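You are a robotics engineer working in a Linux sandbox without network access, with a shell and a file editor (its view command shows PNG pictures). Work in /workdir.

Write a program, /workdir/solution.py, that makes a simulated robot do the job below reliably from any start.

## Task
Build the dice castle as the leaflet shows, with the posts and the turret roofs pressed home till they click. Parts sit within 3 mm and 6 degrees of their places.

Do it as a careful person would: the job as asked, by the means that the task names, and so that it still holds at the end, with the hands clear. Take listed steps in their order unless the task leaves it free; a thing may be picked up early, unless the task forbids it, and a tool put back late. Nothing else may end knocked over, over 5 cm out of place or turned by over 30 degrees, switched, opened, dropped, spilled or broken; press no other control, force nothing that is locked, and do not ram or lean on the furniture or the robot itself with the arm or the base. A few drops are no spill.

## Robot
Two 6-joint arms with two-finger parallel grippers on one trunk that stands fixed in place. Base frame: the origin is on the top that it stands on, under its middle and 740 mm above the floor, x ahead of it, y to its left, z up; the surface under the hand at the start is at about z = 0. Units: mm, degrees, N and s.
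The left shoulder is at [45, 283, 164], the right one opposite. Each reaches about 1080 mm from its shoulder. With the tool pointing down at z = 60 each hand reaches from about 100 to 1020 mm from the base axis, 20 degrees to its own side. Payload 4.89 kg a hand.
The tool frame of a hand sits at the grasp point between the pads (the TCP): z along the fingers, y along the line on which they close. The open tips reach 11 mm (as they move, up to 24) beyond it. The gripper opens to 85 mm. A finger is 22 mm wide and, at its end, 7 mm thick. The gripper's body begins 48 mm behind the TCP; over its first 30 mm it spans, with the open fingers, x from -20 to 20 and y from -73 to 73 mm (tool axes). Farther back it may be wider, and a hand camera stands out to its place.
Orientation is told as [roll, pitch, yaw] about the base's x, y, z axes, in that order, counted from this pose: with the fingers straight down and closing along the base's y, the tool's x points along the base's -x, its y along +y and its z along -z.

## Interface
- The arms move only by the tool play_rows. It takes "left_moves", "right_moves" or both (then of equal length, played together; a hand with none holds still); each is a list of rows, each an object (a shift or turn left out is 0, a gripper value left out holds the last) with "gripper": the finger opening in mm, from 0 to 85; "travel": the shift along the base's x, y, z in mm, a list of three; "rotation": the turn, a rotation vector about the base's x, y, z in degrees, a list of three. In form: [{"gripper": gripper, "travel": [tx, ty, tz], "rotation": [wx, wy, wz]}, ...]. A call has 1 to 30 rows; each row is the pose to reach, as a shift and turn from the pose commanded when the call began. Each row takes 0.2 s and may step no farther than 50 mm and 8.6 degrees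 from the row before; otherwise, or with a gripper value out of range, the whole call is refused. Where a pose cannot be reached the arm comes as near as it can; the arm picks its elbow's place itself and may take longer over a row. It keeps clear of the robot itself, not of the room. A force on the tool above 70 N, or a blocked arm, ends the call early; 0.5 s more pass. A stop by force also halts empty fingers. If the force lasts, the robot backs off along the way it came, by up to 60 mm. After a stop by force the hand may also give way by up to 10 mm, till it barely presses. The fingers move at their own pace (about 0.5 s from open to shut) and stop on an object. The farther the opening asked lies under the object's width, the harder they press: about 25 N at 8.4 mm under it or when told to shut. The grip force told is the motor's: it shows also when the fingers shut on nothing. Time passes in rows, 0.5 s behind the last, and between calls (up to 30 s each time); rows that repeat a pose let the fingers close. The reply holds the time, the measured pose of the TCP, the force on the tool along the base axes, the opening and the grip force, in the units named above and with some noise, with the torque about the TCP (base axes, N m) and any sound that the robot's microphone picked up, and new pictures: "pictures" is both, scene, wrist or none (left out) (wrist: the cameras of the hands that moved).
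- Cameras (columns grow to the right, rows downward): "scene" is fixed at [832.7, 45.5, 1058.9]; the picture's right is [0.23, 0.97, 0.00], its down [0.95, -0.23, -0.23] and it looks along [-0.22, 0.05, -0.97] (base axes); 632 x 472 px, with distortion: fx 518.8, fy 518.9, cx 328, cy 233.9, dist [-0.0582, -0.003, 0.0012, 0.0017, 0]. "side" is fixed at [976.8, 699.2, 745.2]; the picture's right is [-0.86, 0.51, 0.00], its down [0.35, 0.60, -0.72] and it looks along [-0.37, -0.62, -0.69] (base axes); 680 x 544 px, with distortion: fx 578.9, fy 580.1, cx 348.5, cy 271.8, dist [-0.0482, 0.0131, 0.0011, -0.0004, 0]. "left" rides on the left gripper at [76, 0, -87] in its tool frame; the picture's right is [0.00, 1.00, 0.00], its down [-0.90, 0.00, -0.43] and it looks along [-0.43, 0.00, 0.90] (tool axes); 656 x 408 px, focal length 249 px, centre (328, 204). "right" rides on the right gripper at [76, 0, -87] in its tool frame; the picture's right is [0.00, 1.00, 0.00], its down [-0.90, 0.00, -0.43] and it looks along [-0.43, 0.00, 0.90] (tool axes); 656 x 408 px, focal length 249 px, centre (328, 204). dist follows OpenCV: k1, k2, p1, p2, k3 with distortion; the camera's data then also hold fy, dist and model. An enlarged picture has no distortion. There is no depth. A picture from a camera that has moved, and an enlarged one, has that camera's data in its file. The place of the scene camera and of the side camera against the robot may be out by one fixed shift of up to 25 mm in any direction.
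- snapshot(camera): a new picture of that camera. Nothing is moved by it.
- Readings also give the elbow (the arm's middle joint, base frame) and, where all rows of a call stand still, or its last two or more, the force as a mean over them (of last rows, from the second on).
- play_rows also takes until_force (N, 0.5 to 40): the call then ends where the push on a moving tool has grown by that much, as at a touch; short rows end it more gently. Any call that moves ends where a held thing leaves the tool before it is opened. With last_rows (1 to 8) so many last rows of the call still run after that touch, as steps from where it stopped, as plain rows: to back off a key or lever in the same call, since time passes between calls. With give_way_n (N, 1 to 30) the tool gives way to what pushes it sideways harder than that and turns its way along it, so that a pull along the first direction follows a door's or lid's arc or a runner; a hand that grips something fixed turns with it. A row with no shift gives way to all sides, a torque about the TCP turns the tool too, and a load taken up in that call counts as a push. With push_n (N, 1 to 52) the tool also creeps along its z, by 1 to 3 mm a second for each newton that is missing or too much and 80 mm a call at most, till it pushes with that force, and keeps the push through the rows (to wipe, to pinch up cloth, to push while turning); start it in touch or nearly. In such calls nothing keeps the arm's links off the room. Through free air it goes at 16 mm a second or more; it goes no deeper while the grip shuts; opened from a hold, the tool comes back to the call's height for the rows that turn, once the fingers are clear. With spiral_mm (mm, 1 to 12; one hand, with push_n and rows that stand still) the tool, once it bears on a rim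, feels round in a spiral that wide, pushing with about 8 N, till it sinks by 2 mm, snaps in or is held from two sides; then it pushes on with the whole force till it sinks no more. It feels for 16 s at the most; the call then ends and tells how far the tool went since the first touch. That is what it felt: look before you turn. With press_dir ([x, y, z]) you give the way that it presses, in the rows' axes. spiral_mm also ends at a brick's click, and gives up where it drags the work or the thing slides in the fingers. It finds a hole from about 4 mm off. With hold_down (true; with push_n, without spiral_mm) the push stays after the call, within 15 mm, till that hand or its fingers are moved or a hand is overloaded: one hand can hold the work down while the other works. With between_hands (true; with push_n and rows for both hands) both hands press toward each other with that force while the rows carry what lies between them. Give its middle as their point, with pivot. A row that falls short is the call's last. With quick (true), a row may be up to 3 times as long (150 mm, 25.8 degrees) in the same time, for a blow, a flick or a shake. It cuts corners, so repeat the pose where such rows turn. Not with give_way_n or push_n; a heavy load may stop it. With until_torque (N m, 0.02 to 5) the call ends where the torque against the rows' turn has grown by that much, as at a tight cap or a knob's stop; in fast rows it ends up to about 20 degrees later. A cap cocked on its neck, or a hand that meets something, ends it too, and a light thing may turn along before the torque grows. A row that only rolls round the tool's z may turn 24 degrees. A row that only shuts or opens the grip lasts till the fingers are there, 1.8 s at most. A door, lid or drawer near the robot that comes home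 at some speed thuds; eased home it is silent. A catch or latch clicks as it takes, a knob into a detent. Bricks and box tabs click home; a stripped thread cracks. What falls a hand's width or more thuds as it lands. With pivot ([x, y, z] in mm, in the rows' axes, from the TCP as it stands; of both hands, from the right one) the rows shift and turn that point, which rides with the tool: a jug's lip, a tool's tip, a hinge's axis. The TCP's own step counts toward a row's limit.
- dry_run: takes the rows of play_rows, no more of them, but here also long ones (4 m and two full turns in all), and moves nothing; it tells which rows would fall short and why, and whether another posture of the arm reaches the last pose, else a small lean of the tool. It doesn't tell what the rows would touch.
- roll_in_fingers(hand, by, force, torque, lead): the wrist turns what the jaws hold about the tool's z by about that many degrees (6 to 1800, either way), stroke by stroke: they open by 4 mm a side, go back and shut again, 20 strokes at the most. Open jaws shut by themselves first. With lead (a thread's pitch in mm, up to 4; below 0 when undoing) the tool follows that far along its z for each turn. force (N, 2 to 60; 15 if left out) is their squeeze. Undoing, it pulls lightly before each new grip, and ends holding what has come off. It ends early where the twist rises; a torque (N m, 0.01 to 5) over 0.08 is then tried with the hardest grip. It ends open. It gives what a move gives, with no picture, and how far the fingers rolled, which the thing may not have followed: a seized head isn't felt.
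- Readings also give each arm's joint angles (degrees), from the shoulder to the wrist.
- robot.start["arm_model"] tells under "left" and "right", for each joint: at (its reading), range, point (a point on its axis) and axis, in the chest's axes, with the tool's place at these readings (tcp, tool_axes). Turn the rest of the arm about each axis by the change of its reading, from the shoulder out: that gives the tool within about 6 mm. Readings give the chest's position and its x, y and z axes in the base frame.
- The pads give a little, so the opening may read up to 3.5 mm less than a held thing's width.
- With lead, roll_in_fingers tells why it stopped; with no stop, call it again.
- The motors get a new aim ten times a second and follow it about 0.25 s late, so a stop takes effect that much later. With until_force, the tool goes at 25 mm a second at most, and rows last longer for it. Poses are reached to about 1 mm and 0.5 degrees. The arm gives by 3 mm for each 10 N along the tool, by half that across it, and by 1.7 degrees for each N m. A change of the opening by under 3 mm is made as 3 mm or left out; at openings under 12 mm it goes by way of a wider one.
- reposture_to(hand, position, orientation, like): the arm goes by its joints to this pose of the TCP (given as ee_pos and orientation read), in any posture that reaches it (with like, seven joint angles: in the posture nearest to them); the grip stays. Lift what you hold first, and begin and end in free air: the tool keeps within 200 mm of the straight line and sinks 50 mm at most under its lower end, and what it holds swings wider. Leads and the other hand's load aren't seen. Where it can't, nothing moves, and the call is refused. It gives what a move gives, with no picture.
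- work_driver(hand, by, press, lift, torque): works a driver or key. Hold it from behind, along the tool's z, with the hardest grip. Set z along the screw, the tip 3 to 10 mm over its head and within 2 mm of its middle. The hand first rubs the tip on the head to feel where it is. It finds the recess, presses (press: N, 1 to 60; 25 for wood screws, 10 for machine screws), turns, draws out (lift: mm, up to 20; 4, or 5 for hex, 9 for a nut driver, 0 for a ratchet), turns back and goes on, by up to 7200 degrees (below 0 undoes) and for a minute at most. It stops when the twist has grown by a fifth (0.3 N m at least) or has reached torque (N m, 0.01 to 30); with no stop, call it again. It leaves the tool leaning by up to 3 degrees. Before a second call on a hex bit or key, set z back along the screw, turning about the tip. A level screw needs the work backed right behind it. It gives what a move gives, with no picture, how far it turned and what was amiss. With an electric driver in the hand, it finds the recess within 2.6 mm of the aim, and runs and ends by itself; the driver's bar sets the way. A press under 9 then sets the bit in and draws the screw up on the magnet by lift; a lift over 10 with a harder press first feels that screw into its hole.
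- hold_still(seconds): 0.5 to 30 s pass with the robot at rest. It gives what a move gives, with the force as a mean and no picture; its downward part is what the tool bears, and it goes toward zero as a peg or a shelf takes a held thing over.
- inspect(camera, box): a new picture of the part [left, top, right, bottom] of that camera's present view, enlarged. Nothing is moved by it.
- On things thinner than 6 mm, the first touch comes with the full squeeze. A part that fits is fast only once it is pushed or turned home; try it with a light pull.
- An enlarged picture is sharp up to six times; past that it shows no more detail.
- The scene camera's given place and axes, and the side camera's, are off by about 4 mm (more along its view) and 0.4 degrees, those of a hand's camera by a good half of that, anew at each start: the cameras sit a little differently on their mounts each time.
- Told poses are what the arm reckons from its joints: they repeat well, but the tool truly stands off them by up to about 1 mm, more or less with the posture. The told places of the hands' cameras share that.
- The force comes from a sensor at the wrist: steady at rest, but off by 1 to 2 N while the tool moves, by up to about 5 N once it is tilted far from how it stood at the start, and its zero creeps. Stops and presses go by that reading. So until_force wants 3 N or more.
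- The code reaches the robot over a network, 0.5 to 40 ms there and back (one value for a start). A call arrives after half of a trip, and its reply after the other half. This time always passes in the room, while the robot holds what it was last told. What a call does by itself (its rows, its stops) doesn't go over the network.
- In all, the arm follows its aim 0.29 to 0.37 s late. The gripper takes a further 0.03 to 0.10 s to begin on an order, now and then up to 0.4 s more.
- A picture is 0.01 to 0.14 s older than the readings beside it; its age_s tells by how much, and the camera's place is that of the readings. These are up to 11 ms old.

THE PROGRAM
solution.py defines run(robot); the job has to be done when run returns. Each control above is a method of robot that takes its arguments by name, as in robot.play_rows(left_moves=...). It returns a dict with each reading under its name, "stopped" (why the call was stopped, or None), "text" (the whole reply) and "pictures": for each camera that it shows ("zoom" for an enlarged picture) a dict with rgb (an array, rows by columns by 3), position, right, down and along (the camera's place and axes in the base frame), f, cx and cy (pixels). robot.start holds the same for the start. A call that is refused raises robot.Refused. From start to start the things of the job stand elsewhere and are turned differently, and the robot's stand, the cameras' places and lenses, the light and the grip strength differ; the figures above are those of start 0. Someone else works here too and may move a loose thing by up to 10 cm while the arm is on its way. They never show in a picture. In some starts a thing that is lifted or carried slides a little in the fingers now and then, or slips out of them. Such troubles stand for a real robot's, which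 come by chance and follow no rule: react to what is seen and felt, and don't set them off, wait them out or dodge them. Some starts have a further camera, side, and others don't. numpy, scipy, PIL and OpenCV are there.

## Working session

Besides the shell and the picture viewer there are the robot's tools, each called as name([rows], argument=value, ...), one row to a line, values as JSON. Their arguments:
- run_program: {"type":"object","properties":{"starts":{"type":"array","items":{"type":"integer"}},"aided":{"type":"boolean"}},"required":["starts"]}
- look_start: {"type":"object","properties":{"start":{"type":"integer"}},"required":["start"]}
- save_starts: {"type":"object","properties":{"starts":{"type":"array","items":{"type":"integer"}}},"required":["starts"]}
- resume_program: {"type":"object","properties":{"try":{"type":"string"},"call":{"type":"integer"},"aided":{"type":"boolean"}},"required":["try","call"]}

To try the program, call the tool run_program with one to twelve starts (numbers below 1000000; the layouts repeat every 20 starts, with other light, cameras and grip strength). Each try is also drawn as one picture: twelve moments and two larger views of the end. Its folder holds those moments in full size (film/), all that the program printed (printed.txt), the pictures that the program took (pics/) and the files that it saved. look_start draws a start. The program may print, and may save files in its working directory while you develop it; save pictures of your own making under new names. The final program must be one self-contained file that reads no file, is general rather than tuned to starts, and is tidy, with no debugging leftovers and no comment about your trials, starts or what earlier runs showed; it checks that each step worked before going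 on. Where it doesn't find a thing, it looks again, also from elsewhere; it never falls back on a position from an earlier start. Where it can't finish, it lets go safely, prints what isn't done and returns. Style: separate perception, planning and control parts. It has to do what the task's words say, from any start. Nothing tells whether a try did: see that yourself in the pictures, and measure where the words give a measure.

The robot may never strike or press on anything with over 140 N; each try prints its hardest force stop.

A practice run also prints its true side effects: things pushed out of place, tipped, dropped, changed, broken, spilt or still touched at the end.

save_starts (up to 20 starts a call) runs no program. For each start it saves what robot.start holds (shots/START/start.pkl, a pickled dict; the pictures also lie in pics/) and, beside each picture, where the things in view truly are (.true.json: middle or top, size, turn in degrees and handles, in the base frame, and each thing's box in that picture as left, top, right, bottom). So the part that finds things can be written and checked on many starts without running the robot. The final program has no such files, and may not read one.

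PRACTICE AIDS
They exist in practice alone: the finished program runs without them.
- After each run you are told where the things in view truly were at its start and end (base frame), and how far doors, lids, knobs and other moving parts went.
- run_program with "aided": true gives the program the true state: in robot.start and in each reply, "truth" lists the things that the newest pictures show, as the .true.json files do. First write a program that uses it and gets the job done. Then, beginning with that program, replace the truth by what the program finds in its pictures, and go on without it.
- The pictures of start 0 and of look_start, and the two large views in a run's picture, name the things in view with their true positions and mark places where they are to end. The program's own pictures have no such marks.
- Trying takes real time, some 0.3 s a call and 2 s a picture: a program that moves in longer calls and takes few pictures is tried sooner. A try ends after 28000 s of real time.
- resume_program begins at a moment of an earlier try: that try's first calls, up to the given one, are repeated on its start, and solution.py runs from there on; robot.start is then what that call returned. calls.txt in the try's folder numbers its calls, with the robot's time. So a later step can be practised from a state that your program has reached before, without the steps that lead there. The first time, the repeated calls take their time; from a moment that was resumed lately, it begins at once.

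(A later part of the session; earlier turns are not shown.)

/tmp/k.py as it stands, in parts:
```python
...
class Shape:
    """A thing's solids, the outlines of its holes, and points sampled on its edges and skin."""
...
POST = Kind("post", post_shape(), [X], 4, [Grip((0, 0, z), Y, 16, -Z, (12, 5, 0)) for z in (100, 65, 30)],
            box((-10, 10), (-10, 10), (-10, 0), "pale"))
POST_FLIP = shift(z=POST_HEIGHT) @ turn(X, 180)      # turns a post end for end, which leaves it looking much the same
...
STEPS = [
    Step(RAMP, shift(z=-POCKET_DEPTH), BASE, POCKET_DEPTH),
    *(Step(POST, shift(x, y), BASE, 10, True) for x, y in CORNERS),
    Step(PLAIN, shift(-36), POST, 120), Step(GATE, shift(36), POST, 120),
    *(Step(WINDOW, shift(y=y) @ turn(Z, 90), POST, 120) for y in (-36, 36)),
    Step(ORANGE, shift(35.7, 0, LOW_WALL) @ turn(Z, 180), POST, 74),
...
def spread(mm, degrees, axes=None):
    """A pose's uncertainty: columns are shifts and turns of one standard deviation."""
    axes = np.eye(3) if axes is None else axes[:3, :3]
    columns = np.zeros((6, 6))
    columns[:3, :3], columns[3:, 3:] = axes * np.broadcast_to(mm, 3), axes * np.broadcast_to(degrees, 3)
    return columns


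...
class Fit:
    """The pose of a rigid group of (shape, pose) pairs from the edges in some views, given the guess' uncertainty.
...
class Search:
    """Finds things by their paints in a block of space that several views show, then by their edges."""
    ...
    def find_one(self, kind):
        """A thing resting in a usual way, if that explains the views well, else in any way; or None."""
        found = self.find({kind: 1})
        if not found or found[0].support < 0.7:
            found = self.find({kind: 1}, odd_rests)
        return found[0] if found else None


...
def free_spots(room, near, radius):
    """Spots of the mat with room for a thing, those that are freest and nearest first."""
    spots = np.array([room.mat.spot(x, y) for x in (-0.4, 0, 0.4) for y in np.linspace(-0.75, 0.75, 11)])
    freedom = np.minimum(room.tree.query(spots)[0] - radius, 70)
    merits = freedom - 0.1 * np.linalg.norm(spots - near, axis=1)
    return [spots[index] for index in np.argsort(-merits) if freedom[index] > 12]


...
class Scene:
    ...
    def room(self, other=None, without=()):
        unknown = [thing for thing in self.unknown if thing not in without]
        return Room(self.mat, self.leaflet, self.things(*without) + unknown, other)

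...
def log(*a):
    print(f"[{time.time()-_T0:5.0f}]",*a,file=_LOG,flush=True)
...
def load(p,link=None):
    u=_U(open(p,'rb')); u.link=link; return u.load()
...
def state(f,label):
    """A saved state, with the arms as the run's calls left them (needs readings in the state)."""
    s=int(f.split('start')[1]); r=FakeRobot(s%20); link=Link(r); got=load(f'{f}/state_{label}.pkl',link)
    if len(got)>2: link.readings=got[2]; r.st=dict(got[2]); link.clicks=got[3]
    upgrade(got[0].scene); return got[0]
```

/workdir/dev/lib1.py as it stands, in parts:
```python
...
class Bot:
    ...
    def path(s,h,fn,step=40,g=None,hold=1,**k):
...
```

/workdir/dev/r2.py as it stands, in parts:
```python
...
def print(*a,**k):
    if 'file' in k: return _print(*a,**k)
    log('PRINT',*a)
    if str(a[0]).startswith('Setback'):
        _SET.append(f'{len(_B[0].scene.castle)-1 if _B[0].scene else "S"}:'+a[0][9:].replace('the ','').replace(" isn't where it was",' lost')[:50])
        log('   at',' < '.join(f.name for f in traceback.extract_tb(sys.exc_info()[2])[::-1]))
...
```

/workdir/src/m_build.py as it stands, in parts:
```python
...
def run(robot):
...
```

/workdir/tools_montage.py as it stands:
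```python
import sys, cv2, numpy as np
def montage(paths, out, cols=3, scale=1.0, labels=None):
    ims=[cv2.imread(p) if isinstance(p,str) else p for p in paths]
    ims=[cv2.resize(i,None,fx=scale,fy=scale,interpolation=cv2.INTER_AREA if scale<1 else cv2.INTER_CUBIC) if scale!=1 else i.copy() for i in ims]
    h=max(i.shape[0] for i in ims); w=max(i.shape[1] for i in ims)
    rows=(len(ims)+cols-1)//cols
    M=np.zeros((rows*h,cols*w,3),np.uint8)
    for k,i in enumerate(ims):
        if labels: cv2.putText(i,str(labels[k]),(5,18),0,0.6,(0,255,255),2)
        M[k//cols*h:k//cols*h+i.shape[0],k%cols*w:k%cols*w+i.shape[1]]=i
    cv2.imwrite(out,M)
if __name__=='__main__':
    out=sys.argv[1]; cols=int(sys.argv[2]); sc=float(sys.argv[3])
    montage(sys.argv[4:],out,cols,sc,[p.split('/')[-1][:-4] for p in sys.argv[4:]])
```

run_program(starts=[75,80], aided=true)

```text
start 75: the program ran to its end; ended at 1385 s after 584 calls; force stops 0; side effects: none; picture: runs/038_start75/film.png
truly, at the start (base frame, mm): dice ramp middle [569.0, -262.0, 26.0], turned 11.0 degrees; battlement ring middle [620.0, -105.0, 19.0], turned -98.0 degrees; gate wall middle [501.0, 175.0, 56.0], turned 90.0 degrees; plain wall middle [501.0, 275.0, 56.0], turned 90.0 degrees; window wall middle [530.0, 359.0, 62.0], turned -180.0 degrees; window wall middle [530.0, 419.0, 62.0], turned -180.0 degrees; orange baffle middle [634.0, 175.0, 46.0], turned 90.0 degrees; yellow baffle middle [631.0, 285.0, 58.0], turned 90.0 degrees; banner middle [730.0, 185.0, 44.0], turned 90.0 degrees; banner middle [730.0, 285.0, 44.0], turned 90.0 degrees; corner post middle [500.0, -95.0, 71.0], turned 90.0 degrees; corner post middle [500.0, -160.0, 71.0], turned 90.0 degrees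; corner post middle [500.0, -225.0, 71.0], turned 90.0 degrees; corner post middle [500.0, -290.0, 71.0], turned 90.0 degrees; turret roof middle [700.0, -156.0, 14.0], turned 68.0 degrees; turret roof middle [678.0, -270.0, 14.0], turned 73.0 degrees
truly, at the end (base frame, mm): dice ramp middle [583.0, 35.0, 29.0], turned 90.0 degrees; battlement ring middle [584.0, 34.0, 145.0], turned 180.0 degrees; gate wall middle [619.0, 35.0, 70.0], turned 90.0 degrees; plain wall middle [547.0, 35.0, 70.0], turned 90.0 degrees; window wall middle [583.0, -1.0, 76.0], turned 180.0 degrees; window wall middle [584.0, 71.0, 76.0], turned 180.0 degrees; orange baffle middle [602.0, 35.0, 98.0], turned 90.0 degrees; yellow baffle middle [564.0, 34.0, 109.0], turned 90.0 degrees; banner middle [715.0, 82.0, 58.0], turned 90.0 degrees; banner middle [715.0, -12.0, 58.0], turned 90.0 degrees; corner post middle [619.0, 71.0, 75.0], turned 89.0 degrees; corner post middle [619.0, -1.0, 75.0], turned 91.0 degrees; corner post middle [547.0, 71.0, 75.0], turned 90.0 degrees; corner post middle [547.0, -1.0, 75.0], turned 89.0 degrees; turret roof middle [620.0, -2.0, 167.0], turned -48.0 degrees; turret roof middle [548.0, -1.0, 167.0], turned -122.0 degrees
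BUILT clicks 8 ['15:roof lost']

start 80: the program ran to its end; ended at 1347 s after 589 calls; force stops 0; side effects: none; picture: runs/038_start80/film.png
truly, at the start (base frame, mm): dice ramp middle [434.0, -144.0, 23.0], turned 9.0 degrees; battlement ring middle [401.0, -250.0, 16.0], turned 13.0 degrees; gate wall middle [501.0, 175.0, 56.0], turned 90.0 degrees; plain wall middle [501.0, 275.0, 56.0], turned 90.0 degrees; window wall middle [530.0, 359.0, 62.0], turned -180.0 degrees; window wall middle [530.0, 419.0, 62.0], turned -180.0 degrees; orange baffle middle [652.0, 442.0, 24.0], turned 105.0 degrees; yellow baffle middle [631.0, 285.0, 58.0], turned 90.0 degrees; banner middle [730.0, 185.0, 44.0], turned 90.0 degrees; banner middle [730.0, 285.0, 44.0], turned 90.0 degrees; corner post middle [500.0, -95.0, 71.0], turned 90.0 degrees; corner post middle [500.0, -160.0, 71.0], turned 90.0 degrees; corner post middle [500.0, -225.0, 71.0], turned 90.0 degrees; corner post middle [500.0, -290.0, 71.0], turned 90.0 degrees; turret roof middle [500.0, 29.0, 14.0], turned 161.0 degrees; turret roof middle [735.0, -108.0, 14.0], turned 115.0 degrees
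truly, at the end (base frame, mm): dice ramp middle [583.0, 36.0, 29.0], turned 90.0 degrees; battlement ring middle [583.0, 35.0, 145.0], turned -1.0 degrees; gate wall middle [619.0, 35.0, 70.0], turned 90.0 degrees; plain wall middle [547.0, 35.0, 70.0], turned 90.0 degrees; window wall middle [583.0, -1.0, 76.0], turned 180.0 degrees; window wall middle [583.0, 71.0, 76.0], turned 180.0 degrees; orange baffle middle [603.0, 35.0, 98.0], turned 90.0 degrees; yellow baffle middle [564.0, 35.0, 109.0], turned 90.0 degrees; banner middle [715.0, -13.0, 58.0], turned 90.0 degrees; banner middle [715.0, 81.0, 58.0], turned -89.0 degrees; corner post middle [619.0, -1.0, 75.0], turned 89.0 degrees; corner post middle [547.0, -1.0, 75.0], turned 89.0 degrees; corner post middle [619.0, 71.0, 75.0], turned 90.0 degrees; corner post middle [547.0, 71.0, 75.0], turned 91.0 degrees; turret roof middle [620.0, 70.0, 167.0], turned -118.0 degrees; turret roof middle [548.0, 71.0, 167.0], turned -76.0 degrees
BUILT clicks 8 ['17:banner lost', '17:left arm was stopped: stopped in row 1 (left hand)']
```

```bash
cd /workdir; R=runs/037_start80; grep inspect $R/calls.txt | awk '{printf "%s:%d ", $1,$2}' | cut -c1-3000 | tail -c 1500; echo; ls $R/pics/*zoom.png | wc -l; grep -c inspect $R/calls.txt; cat $(ls $R/pics/*zoom.json | tail -1) | head -c 600
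```

```text
4 213:464 215:466 216:466 220:473 221:473 225:486 226:486 251:531 259:545 261:549 263:552 265:555 269:565 271:568 273:572 275:574 277:581 286:603 287:603 289:606 290:606 294:619 295:619 298:629 305:645 306:645 308:647 309:647 313:660 314:660 317:669 324:685 325:685 327:687 328:687 332:701 333:701 336:710 338:715 340:726 347:740 356:761 357:761 359:763 360:763 364:774 365:775 369:784 376:801 377:801 379:804 380:804 384:814 385:814 388:824 390:830 393:837 396:847 404:867 405:867 407:869 408:869 412:876 413:876 415:882 417:887 419:892 422:901 430:919 431:919 433:921 434:921 438:927 439:927 450:948 452:952 455:962 458:987 469:1020 471:1026 473:1030 476:1039 478:1044 480:1049 483:1076 494:1104 497:1112 499:1117 501:1124 508:1135 510:1141 512:1144 515:1154 517:1160 519:1166 521:1170 528:1187 529:1187 531:1189 532:1189 536:1195 537:1195 547:1217 549:1221 551:1227 553:1233 556:1242 558:1246 561:1261 569:1280 570:1280 574:1288 575:1288 579:1296 580:1296 584:1304 585:1304 589:1313 590:1313 607:1364 608:1364 612:1372 613:1372 617:1380 618:1380 622:1389 623:1389 631:1410 633:1415 636:1423 639:1432 641:1438 643:1443 645:1449 652:1461 654:1466 657:1474 659:1478 661:1483 663:1488 666:1498 674:1518 675:1519 677:1520 678:1520 682:1526 683:1526 694:1553 696:1559 698:1564 701:1579 711:1603 713:1608 715:1614 718:1623 725:1637 726:1637 728:1639 729:1639 733:1645 734:1645 745:1668 752:1686 753:1686 755:1688 756:1688 760:1695 761:1695 763:1699 771:1721 772:1721 774:1723 775:1723 779:1730 780:1730 

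235
235
{"position": [522.9, 244.1, 136.1], "right": [0.6476, 0.4589, 0.6083], "down": [-0.2789, -0.6001, 0.7498], "along": [0.7092, -0.6552, -0.2606], "f": 924.8, "cx": 402.2, "cy": 322.7, "age_s": 0.033}
```

```bash
cd /workdir; cat > dev/bycall.py <<'EOF'
import sys,glob,subprocess
R=sys.argv[1]; calls=[int(l.split()[0]) for l in open(R+'/calls.txt') if 'inspect' in l]
pics=sorted(glob.glob(R+'/pics/*_zoom.png'),key=lambda p:int(p.split('/')[-1].split('_')[0]))
m=dict(zip(calls,pics)); subprocess.run(['python3','/workdir/tools_montage.py','/tmp/m.png',sys.argv[2],sys.argv[3]]+[m[int(c)] for c in sys.argv[4:]])
EOF
python3 dev/bycall.py runs/037_start80 4 0.48 556 561 569 570 574 575 589 590 607 608 622 623
```

```text
(no output)
```

View /tmp/m.png

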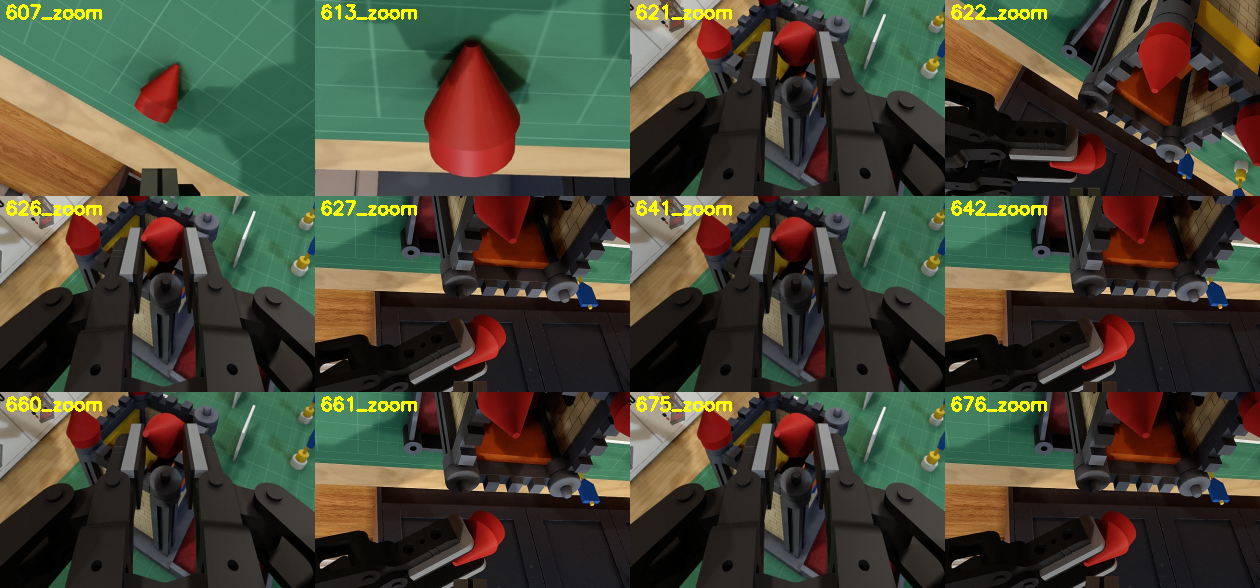

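```bash
cd /workdir; cat dev/build.sh; sed -n 1,41p dev/trace.py | cut -c1-200; cat dev/drop.py; cat dev/drops.txt; cat dev/data.py | cut -c1-200 | head -60
```

```text
cd /workdir; (cat src/*.py; sed "s#open('log.txt','a')#sys.stdout#" dev/hooks.py; cat dev/data.py dev/dbg2.py) > /tmp/k.py

# ---- dev tracing: logs calls, fits and truth; saves states for resume_program ----
import traceback
exec(open('/workdir/dev/dbg2.py').read().split('def survey_views')[0])
_N=[0]; _PIC=[0]; _TRUTH=[None]; _ON=[True]
NAMES={'dice ramp':'ramp','battlement ring':'ring','corner post':'post','turret roof':'roof'}
_ocall=Link.call
def _call(self,name,**a):
    _N[0]+=1
    try: r=_ocall(self,name,**a)
    except Setback as e:
        log('REFUSED',name,e); raise
    if r.get('truth'): _TRUTH[0]=r['truth']
    if name!='inspect':
        side='left' if 'left_moves' in a else 'right'
        opts={k:v for k,v in a.items() if not k.endswith('_moves')}
        extra=[l for l in r['text'].split('\n') if not l.startswith(('left_','right_','t:','chest','left joints','right joints')) and l.strip()]
        if opts or extra:
            log(f"  #{_N[0]} t{r.get('t')} {side[0]} {opts} pos{r.get(side+'_ee_pos')} F{r.get(side+'_wrist_force')} w{r.get(side+'_width')}",' / '.join(extra).replace('the force on the tool changed b
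    return r
Link.call=_call
_ofit=Fit.__init__
def _fit(self,group,unc,views,others=(),*a,**k):
    _ofit(self,group,unc,views,others,*a,**k)
    who=sys._getframe(1).f_code.co_name
    if who in('_sightings','find_leaflet','calibrate','_place_leaflet') or not _ON[0]: return
    g=[tuple(m) for m in group]; shape=g[0][0]
    name=next((v.name for v in _NAMED.values() if isinstance(v,Kind) and (v.shape is shape or v.rests[-1][1] is shape)),'?')
    c=apply(self.pose,shape.centre); tw=twist_between(g[0][1],self.pose,apply(g[0][1],shape.centre))
    if name=='base' and len(views)==1 and unc[0,0]<1.5: 
        log(f"    own sup{self.support:.2f} d{np.round(tw,1)}"); return
    _PIC[0]+=1
    sd=np.sqrt(np.diag(self.covariance))
    log(f"   fit{_PIC[0]} {who} {name} v{len(views)} sup{self.support:.2f} d{np.round(tw,1)} sd{np.round(sd,1)}")
    if len(views)<=3:
        moved=[(s,self.motion@p) for s,p in g]
        ims=[overlay(v,moved+[tuple(o) for o in others if np.linalg.norm(apply(tuple(o)[1],tuple(o)[0].centre)-c)<130]) for v in views]
        cv2.imwrite(f'fit{_PIC[0]:03d}.jpg',np.hstack(ims),[1,80])
Fit.__init__=_fit
def save_state(B,label):
    dump((B,_N[0],{k:v for k,v in B.crew.link.readings.items() if k not in('pictures','truth')},B.crew.link.clicks),f'state_{label}.pkl'); log(f'STATE {label} call {_N[0]} t {B.crew.link.readings["t"]

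# ---- dev: deliberate drops, to practise the recoveries ----
_dice=np.random.default_rng(int(os.getcwd().split('start')[-1].split('_')[0]) if 'start' in os.getcwd() else 0)
_TODO=set()
for _group,_count in eval(open('/workdir/dev/drops.txt').read()): _TODO|=set(int(i) for i in _dice.permutation(_group)[:_count])
_ROWS=[None]
_otake=Fetcher.take
def _take(self,reach,thing):
    arm=_otake(self,reach,thing); n=len(self.crew.scene.castle)-1
    if n in _TODO: _TODO.discard(n); _ROWS[0]=int(_dice.integers(3,15))
    return arm
Fetcher.take=_take
_oplay=Arm.play
def _play(self,poses,opening=None,**o):
    if _ROWS[0] is None or not self.load or o: return _oplay(self,poses,opening,**o)
    if len(poses)<_ROWS[0]:
        _ROWS[0]-=len(poses); return _oplay(self,poses,opening,**o)
    n,_ROWS[0]=_ROWS[0],None; origin=self.pose
    rows=[{"travel":(p[:3,3]-origin[:3,3]).tolist(),"rotation":turn_between(origin,p).tolist()} for p in poses[:n]]
    rows[max(n-3,0)]["gripper"]=float(min(85,self.reading("width")+9))
    self.link.call("play_rows",**{f"{self.side}_moves":rows+rows[-1:]*2})
    log('DROP',self.load.kind.name,describe(self.carried.pose))
    self.link.call("hold_still",seconds=1.0)
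    self.link.call("play_rows",**{f"{self.side}_moves":[{"gripper":float(min(85,self.reading("width")+12))}]*3})
    self.grip(0)
    raise Setback('drop did not work')
Arm.play=_play
[([1,2,3,4],2),([5,6,7,8],2),([0,9,10,11],1),([12,13,14,15],1),([16,17],1)]
import pickle,json,glob
def told(c): return frame(c['position'],np.column_stack([c['right'],c['down'],c['along']]))
def truth_of(s):
    T={}
    for f in glob.glob(f'/workdir/shots/{s%20}/pics/*.true.json'):
        for t in json.load(open(f))['things']: T[(t['name'],tuple(t['centre']))]=t
    return list(T.values())
def offset_of(s):
    g=[t for t in truth_of(s) if t['name']=='plain wall'][0]['centre']; return np.array([round((g[0]-501)/50)*50,round((g[1]-275)/50)*50,0.])
STARTS=[0]+list(range(2,20))
```

```bash
cd /workdir; cat dev/dbg2.py | cut -c1-220 | head -70; cat /tmp/p1.py | head -30; cat runs/037_start75/pics/211_zoom.json
```

```text
import time,sys
sys.path.insert(0,'/workdir')
from tools_montage import montage
def rpy(r,p,y): return frame(axes=Rotation.from_euler('xyz',[r,p,y],degrees=True).as_matrix())@HAND_DOWN
def at(p,r=0,pi=0,y=0): return shift(*p)@rpy(r,pi,y)
def overlay(view,items,gamma=.8,scale=1):
    items=[tuple(i) for i in items]
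    im=np.uint8(255*(view.rgb[...,::-1]/255.)**gamma).copy()
    if scale!=1: im=cv2.resize(im,None,fx=scale,fy=scale,interpolation=cv2.INTER_CUBIC)
    for k,(shape,pose) in enumerate(items):
        m=EdgeMatches(shape,pose,view,[i for j,i in enumerate(items) if j!=k],3000)
        if m.count==0: continue
        m.search(5)
        ok=np.any((np.abs(m.offsets)<1.6)&(m.strength>.1),axis=1)
        for p,o in zip(m.pixels,ok): cv2.circle(im,tuple(int(round(((v+.5)*scale-.5)*16)) for v in p),8,(0,255,0) if o else (255,0,255),-1,cv2.LINE_AA,4)
    return im
def describe(P): return f"{np.round(P[:3,3],1)} rpy{np.round(Rotation.from_matrix(P[:3,:3]).as_euler('xyz',degrees=True),1)}"
COL=dict(brown=(19,69,139),red=(0,0,255),pale=(255,255,255),orange=(0,140,255),yellow=(0,220,220),blue=(255,0,0),grey=(128,128,128),felt=(255,0,255),mat=(0,120,0),wood=(140,140,0))
def classes(v): return np.uint8(np.clip(sum(v.paint(n)[...,None]*np.float32(c) for n,c in COL.items()),0,255)*(.5+.5*v.open_pixels[...,None]))
def survey_views(s):
    L=pickle.load(open(f'/workdir/runs/007_start{s}/log.pkl','rb'))[:-1]
    mats={h:mat_colour([l['pic'] for l in L if l['cam']==h]) for h in('left','right')}
    V=[]
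    for l in L:
        h=l['cam']; T=at(l['st'][h+'_ee_pos'],*l['st'][h+'_orientation'])
        v=View(l['pic'],told(l['pic']),mats[h],[(hand_shape(85,False),T)]); v.side=h; v.tool=T; V.append(v)
    return V
NAMES={'dice ramp':'ramp','battlement ring':'ring','corner post':'post','turret roof':'roof'}
def check(things,s):
    """Only what is wrong or missing."""
    T=truth_of(s); out=[]; cnt=collections.Counter(t.kind.name for t in things); errs=[]
    for x in T:
        name=NAMES.get(x['name'],x['name']); c=[t for t in things if t.kind.name==name]
        if not c: out.append('MISSING '+name); continue
        t=min(c,key=lambda t:np.linalg.norm(x['centre']-t.centre)); e=t.centre-x['centre']; tilt=angle_between(t.pose[:3,2],Z)
        errs.append(np.linalg.norm(e))
        if np.linalg.norm(e)>3.5 or abs(tilt-x['tilt'])>6: out.append(f"{name} e{np.round(e).astype(int)} t{tilt:.0f}/{x['tilt']}")
    out+=[f'{k.name} x{cnt[k.name]}' for k,n in collections.Counter(s.kind for s in STEPS).items() if k is not BASE and cnt[k.name]!=n]
    print(s,len(things),'med %.1f'%np.median(errs),' | '.join(out))
class FakeRobot:
    """Kinematic stand-in: rows are reached exactly; pictures are blank."""
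    class Refused(Exception): pass
    def __init__(self,s):
        self.start=pickle.load(open(f'/workdir/shots/{s}/start.pkl','rb')); self.st=dict(self.start); self.n=0; self.t=0
    def pose(self,h): return at(self.st[h+'_ee_pos'],*self.st[h+'_orientation'])
    def play_rows(self,left_moves=None,right_moves=None,**o):
        self.st=dict(self.st); self.n+=1
        for h,rows in(('left',left_moves),('right',right_moves)):
            if not rows: continue
            assert len(rows)<=30
            P0=P=self.pose(h)
            for r in rows:
                Q=turn(r['rotation'])@P0; Q[:3,3]=P0[:3,3]+r['travel']
                mm,dg=gap_between(P,Q); assert mm<=50 and dg<=8.6,(mm,dg); P=Q
                if 'gripper' in r: self.st[h+'_width']=r['gripper']
            self.t+=.5+.2*len(rows)
            self.st[h+'_ee_pos']=P[:3,3]; self.st[h+'_orientation']=Rotation.from_matrix((P@HAND_DOWN)[:3,:3]).as_euler('xyz',degrees=True)
        self.st['t']=self.t; self.st['stopped']=None
        return self.st
    def inspect(self,camera,box): return {'pictures':{'zoom':self.start['pictures'][camera]}}

def why(M,side,hold,pose,sc):
    tool=pose@hold.tool; room=M.room; out=[]
    def culprit(body):
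        c={}
        for t in sc.things()+[sc.leaflet]:
            if np.linalg.norm(t.centre-apply(pose,M.kind.shape.centre))<3: continue
            c[t.kind.name]=min(c.get(t.kind.name,9),Room(sc.mat,None,[t]).gap(body,6))
        if Room(sc.mat,None,[]).gap(body,6)<1.4: return 'table/self'
        k=min(c,key=c.get); return k
import os; os.environ['OPENBLAS_NUM_THREADS']='1'
exec(open('/tmp/k.py').read())
for f in sys.argv[1:]:
    B=offline(f); sc=B.scene; out=[]; t=time.time()
    for th in sc.loose: th.examined=True
    for step in STEPS:
        t0=time.time()
        try: th,p=B.fetcher.choose(step)
        except NoWay: th,p=[x for x in sc.loose if x.kind is step.kind][0],None
        (not p or p.cost>1.5) and out.append(step.kind.name[:3]+' '+tell(p)+(f' ({time.time()-t0:.0f}s)' if time.time()-t0>4 else ''))
        sc.loose.remove(th); sc.castle.append(Thing(step.kind,sc.seat(step)))
    print(f.split('start')[1],'%.0fs'%(time.time()-t),'|'.join(out),flush=True)
{"position": [619.5, -133.9, 110.6], "right": [-1.0, 0.0025, -0.0064], "down": [-0.0062, 0.0792, 0.9969], "along": [0.003, 0.9969, -0.0792], "f": 282.5, "cx": 318.4, "cy": 231.1, "age_s": 0.046}
```

```bash
cd /workdir; sed -n '70,140p' dev/dbg2.py | cut -c1-200; cat dev/hooks.py | cut -c1-200
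```

```text
        k=min(c,key=c.get); return k
    if room.gap_of(hand_shape(hold.width),tool,2)<1.4:
        c=apply(tool,hand_shape(hold.width).vertices)
        if np.min(c[:,2]-sc.mat.height(c))<.7: return 'table'
    for n,(opening,stop) in enumerate(((hold.opening,tool),(hold.opening,tool@shift(z=-HOVER)),(hold.width,shift(z=M.rise)@tool))):
        body=M.bodies[side].holding(opening).at(stop)
        if body is None: return 'reach'
        g=room.gap(body,6)
        if g<1.4: return f'{n}{culprit(body)}{g:.0f}'
        out.append(room.brush(body))
    return f'ok b{max(out):.0f}'
def offline(f):
    s=int(f.split('start')[1]); r=FakeRobot(s%20); B=Builder(r); B.crew.scene=load(f'{f}/survey2.pkl' if os.path.exists(f'{f}/survey2.pkl') else f'{f}/state_0.pkl',B.crew.link)[0].scene; upgrade(B.sce
def upgrade(sc):
    for t in sc.loose:
        if t.__dict__.get('stands'): t.holder=Thing(STAND,t.pose,t.kind.holder)
def advance(B,n):
    sc=B.scene
    for step in STEPS[:n]:
        c=[t for t in sc.loose if t.kind is step.kind]
        if step.kind is not STEPS[n].kind: sc.loose.remove(c[0])
        sc.castle.append(Thing(step.kind,sc.seat(step)))
def report(B,th,n,maxlean=95):
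    step=STEPS[n]; sc=B.scene
    S,T=B.fetcher._meetings(th,step)
    for i,h in enumerate(holds(th.kind)):
        k=np.argmin(S.costs[i]); tool=S.poses[k]@h.tool; l=angle_between(tool[:3,2],-Z)
        if l<maxlean:
            print(f"c{h.cost:.1f} w{h.width} lean{l:.0f} cam{np.round(tool[:2,0],1)}",[why(S,sd,h,S.poses[k],sc) for sd in('left','right')],[(lambda b:b and round(b.cost,1))(T.best(sd,i)) for sd in('l
def lean(r): return f"{r.side[0]}{angle_between((r.pose@r.hold.tool)[:3,2],-Z):.0f}"
def tell(p): return f"{p.cost:.1f} {lean(p.take)}w{p.take.hold.width}{'>>' if p.give else '_' if p.stopover is not None else '>'}{lean(p.leave)}" if p else 'NONE'
def state(f,label):
    """A saved state, with the arms as the run's calls left them (needs readings in the state)."""
    s=int(f.split('start')[1]); r=FakeRobot(s%20); link=Link(r); got=load(f'{f}/state_{label}.pkl',link)
    if len(got)>2: link.readings=got[2]; r.st=dict(got[2]); link.clicks=got[3]
    upgrade(got[0].scene); return got[0]

import pickle, time, sys, os, json
sys.path.insert(0,'/workdir')
_T0=time.time()
_LOG=open('log.txt','a')
def log(*a):
    print(f"[{time.time()-_T0:5.0f}]",*a,file=_LOG,flush=True)
_NAMED={}
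for _n,_v in list(globals().items()):
    if isinstance(_v,Kind):
        _NAMED[_n]=_v; _NAMED[_n+'.shape']=_v.shape
        if _v.holder: _NAMED[_n+'.holder']=_v.holder; _NAMED[_n+'.standing']=_v.rests[-1][1]
_NAMED['LEAFLET_WEDGE']=LEAFLET_WEDGE
_IDS={id(v):k for k,v in _NAMED.items()}
_CLASSES={n:v for n,v in list(globals().items()) if isinstance(v,type) and v.__module__==Thing.__module__}
class _P(pickle.Pickler):
    def persistent_id(self,o):
        if isinstance(o,type) and _CLASSES.get(o.__name__) is o: return 'class:'+o.__name__
        if type(o).__name__=='Link': return 'link'
        return _IDS.get(id(o))
    def reducer_override(self,o):
        if type(o) is View:
            return object.__new__,(View,),{**{k:v for k,v in o.__dict__.items() if k not in('entries','open_pixels')},'_slopes':{}}
        if type(o) is Shape:
            return object.__new__,(Shape,),{k:v for k,v in o.__dict__.items() if k not in('edges','skin')}
        return NotImplemented
class _U(pickle.Unpickler):
    link=None
    def persistent_load(self,k):
        if k=='link': return self.link
        return _CLASSES[k[6:]] if k.startswith('class:') else _NAMED[k]
def dump(o,p):
    with open(p,'wb') as f: _P(f).dump(o)
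def load(p,link=None):
    u=_U(open(p,'rb')); u.link=link; return u.load()
cv2.setNumThreads(1)
```

```bash
cd /workdir; sed -i 's/Room(sc.mat,None,\[t\])/Room(sc.mat,None,[t],[])/; s/Room(sc.mat,None,\[\])/Room(sc.mat,None,[],[])/' dev/dbg2.py; sh dev/build.sh; cat > /tmp/q1.py <<'EOF'
import os; os.environ['OPENBLAS_NUM_THREADS']='1'
exec(open('/tmp/k.py').read())
import glob
for f in sorted(glob.glob('/workdir/runs/03[5-8]_start*')):
    if not os.path.exists(f+'/state_1.pkl'): continue
    out=[]
    for n in (0,1,3,5,9,11,12):
        B=state(f,n); sc=B.scene; k=STEPS[n].kind
        th=[t for t in sc.loose if t.kind is k][0]
        out.append(f"{k.name[:4]}:{len(free_spots(sc.room(without=[th]),th.centre,k.shape.radius))}")
    print(f[-7:],' '.join(out))
print({k.name:round(k.shape.radius) for k in set(s.kind for s in STEPS)},sc.mat.half)
EOF
python3 /tmp/q1.py
```

```text
start62 ramp:3 post:1 post:1 plai:2 oran:2 ring:3 roof:20
start64 ramp:7 post:3 post:3 plai:5 oran:6 ring:3 roof:18
start65 ramp:2 post:0 post:0 plai:1 oran:1 ring:1 roof:17
start66 ramp:3 post:0 post:0 plai:0 oran:2 ring:2 roof:17
start67 ramp:1 post:0 post:0 plai:0 oran:0 ring:1 roof:17
start68 ramp:1 post:0 post:0 plai:0 oran:0 ring:1 roof:17
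start69 ramp:2 post:0 post:0 plai:0 oran:0 ring:1 roof:18
start70 ramp:1 post:0 post:0 plai:0 oran:0 ring:1 roof:17
start71 ramp:1 post:0 post:0 plai:0 oran:0 ring:4 roof:20
start73 ramp:0 post:0 post:0 plai:0 oran:0 ring:2 roof:16
start74 ramp:4 post:0 post:0 plai:2 oran:3 ring:2 roof:17
start75 ramp:3 post:0 post:0 plai:0 oran:1 ring:1 roof:18
start80 ramp:8 post:3 post:3 plai:5 oran:6 ring:4 roof:21
{'ramp': 41, 'yellow baffle': 40, 'roof': 20, 'plain wall': 59, 'gate wall': 59, 'orange baffle': 47, 'post': 65, 'ring': 63, 'banner': 38, 'window wall': 64} [163.5 421.5]
```

```bash
cd /workdir; cat > /tmp/q2.py <<'EOF'
import os; os.environ['OPENBLAS_NUM_THREADS']='1'
exec(open('/tmp/k.py').read())
import glob,re
files=[]
for lg in sorted(glob.glob('/workdir/runs/0[23]*/log.txt')):
    L=open(lg).read().split('\n')
    for a,b in zip(L,L[1:]):
        if 'search post' in a and 'saved search' in b and 'None (' in a and '-> None' not in a: files.append((os.path.dirname(lg)+'/search%03d.pkl'%int(b.split()[-1]),a))
print(len(files))
ims=[]
for f,a in files[-26:]:
    views,lo,hi,cell,known,mat,_,truth=load(f)
    if cell>3.05 or (hi-lo)[0]>220: continue
    s=Search(views,mat,lo,hi,known,cell).find_one(POST)
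    if not s or s.stands: continue
    body, foot, pin, *ribs = POST.shape.solids; pose=s.thing.pose
    ends, shaft = Shape([foot, pin]), (Shape([body, *ribs]), pose)
    r=[Fit([(ends, g)], spread(0.4, 0.2), views, [shaft, *known], (1, 0)) for g in (pose, pose @ POST_FLIP)]
    print(f[14:],'s%.2f'%s.support,'as %.2f flip %.2f'%(r[0].support,r[1].support),'q %.2f %.2f'%(r[0].quality,r[1].quality),flush=True)
EOF
timeout 560 python3 /tmp/q2.py
```

```text
16
025_start34/search035.pkl s0.60 as 0.25 flip 0.23 q 0.09 0.08
025_start36/search020.pkl s0.86 as 0.70 flip 0.18 q 0.35 0.07
026_start34/search011.pkl s0.51 as 0.12 flip 0.08 q 0.03 0.02
026_start34/search014.pkl s0.64 as 0.28 flip 0.14 q 0.13 0.05
```

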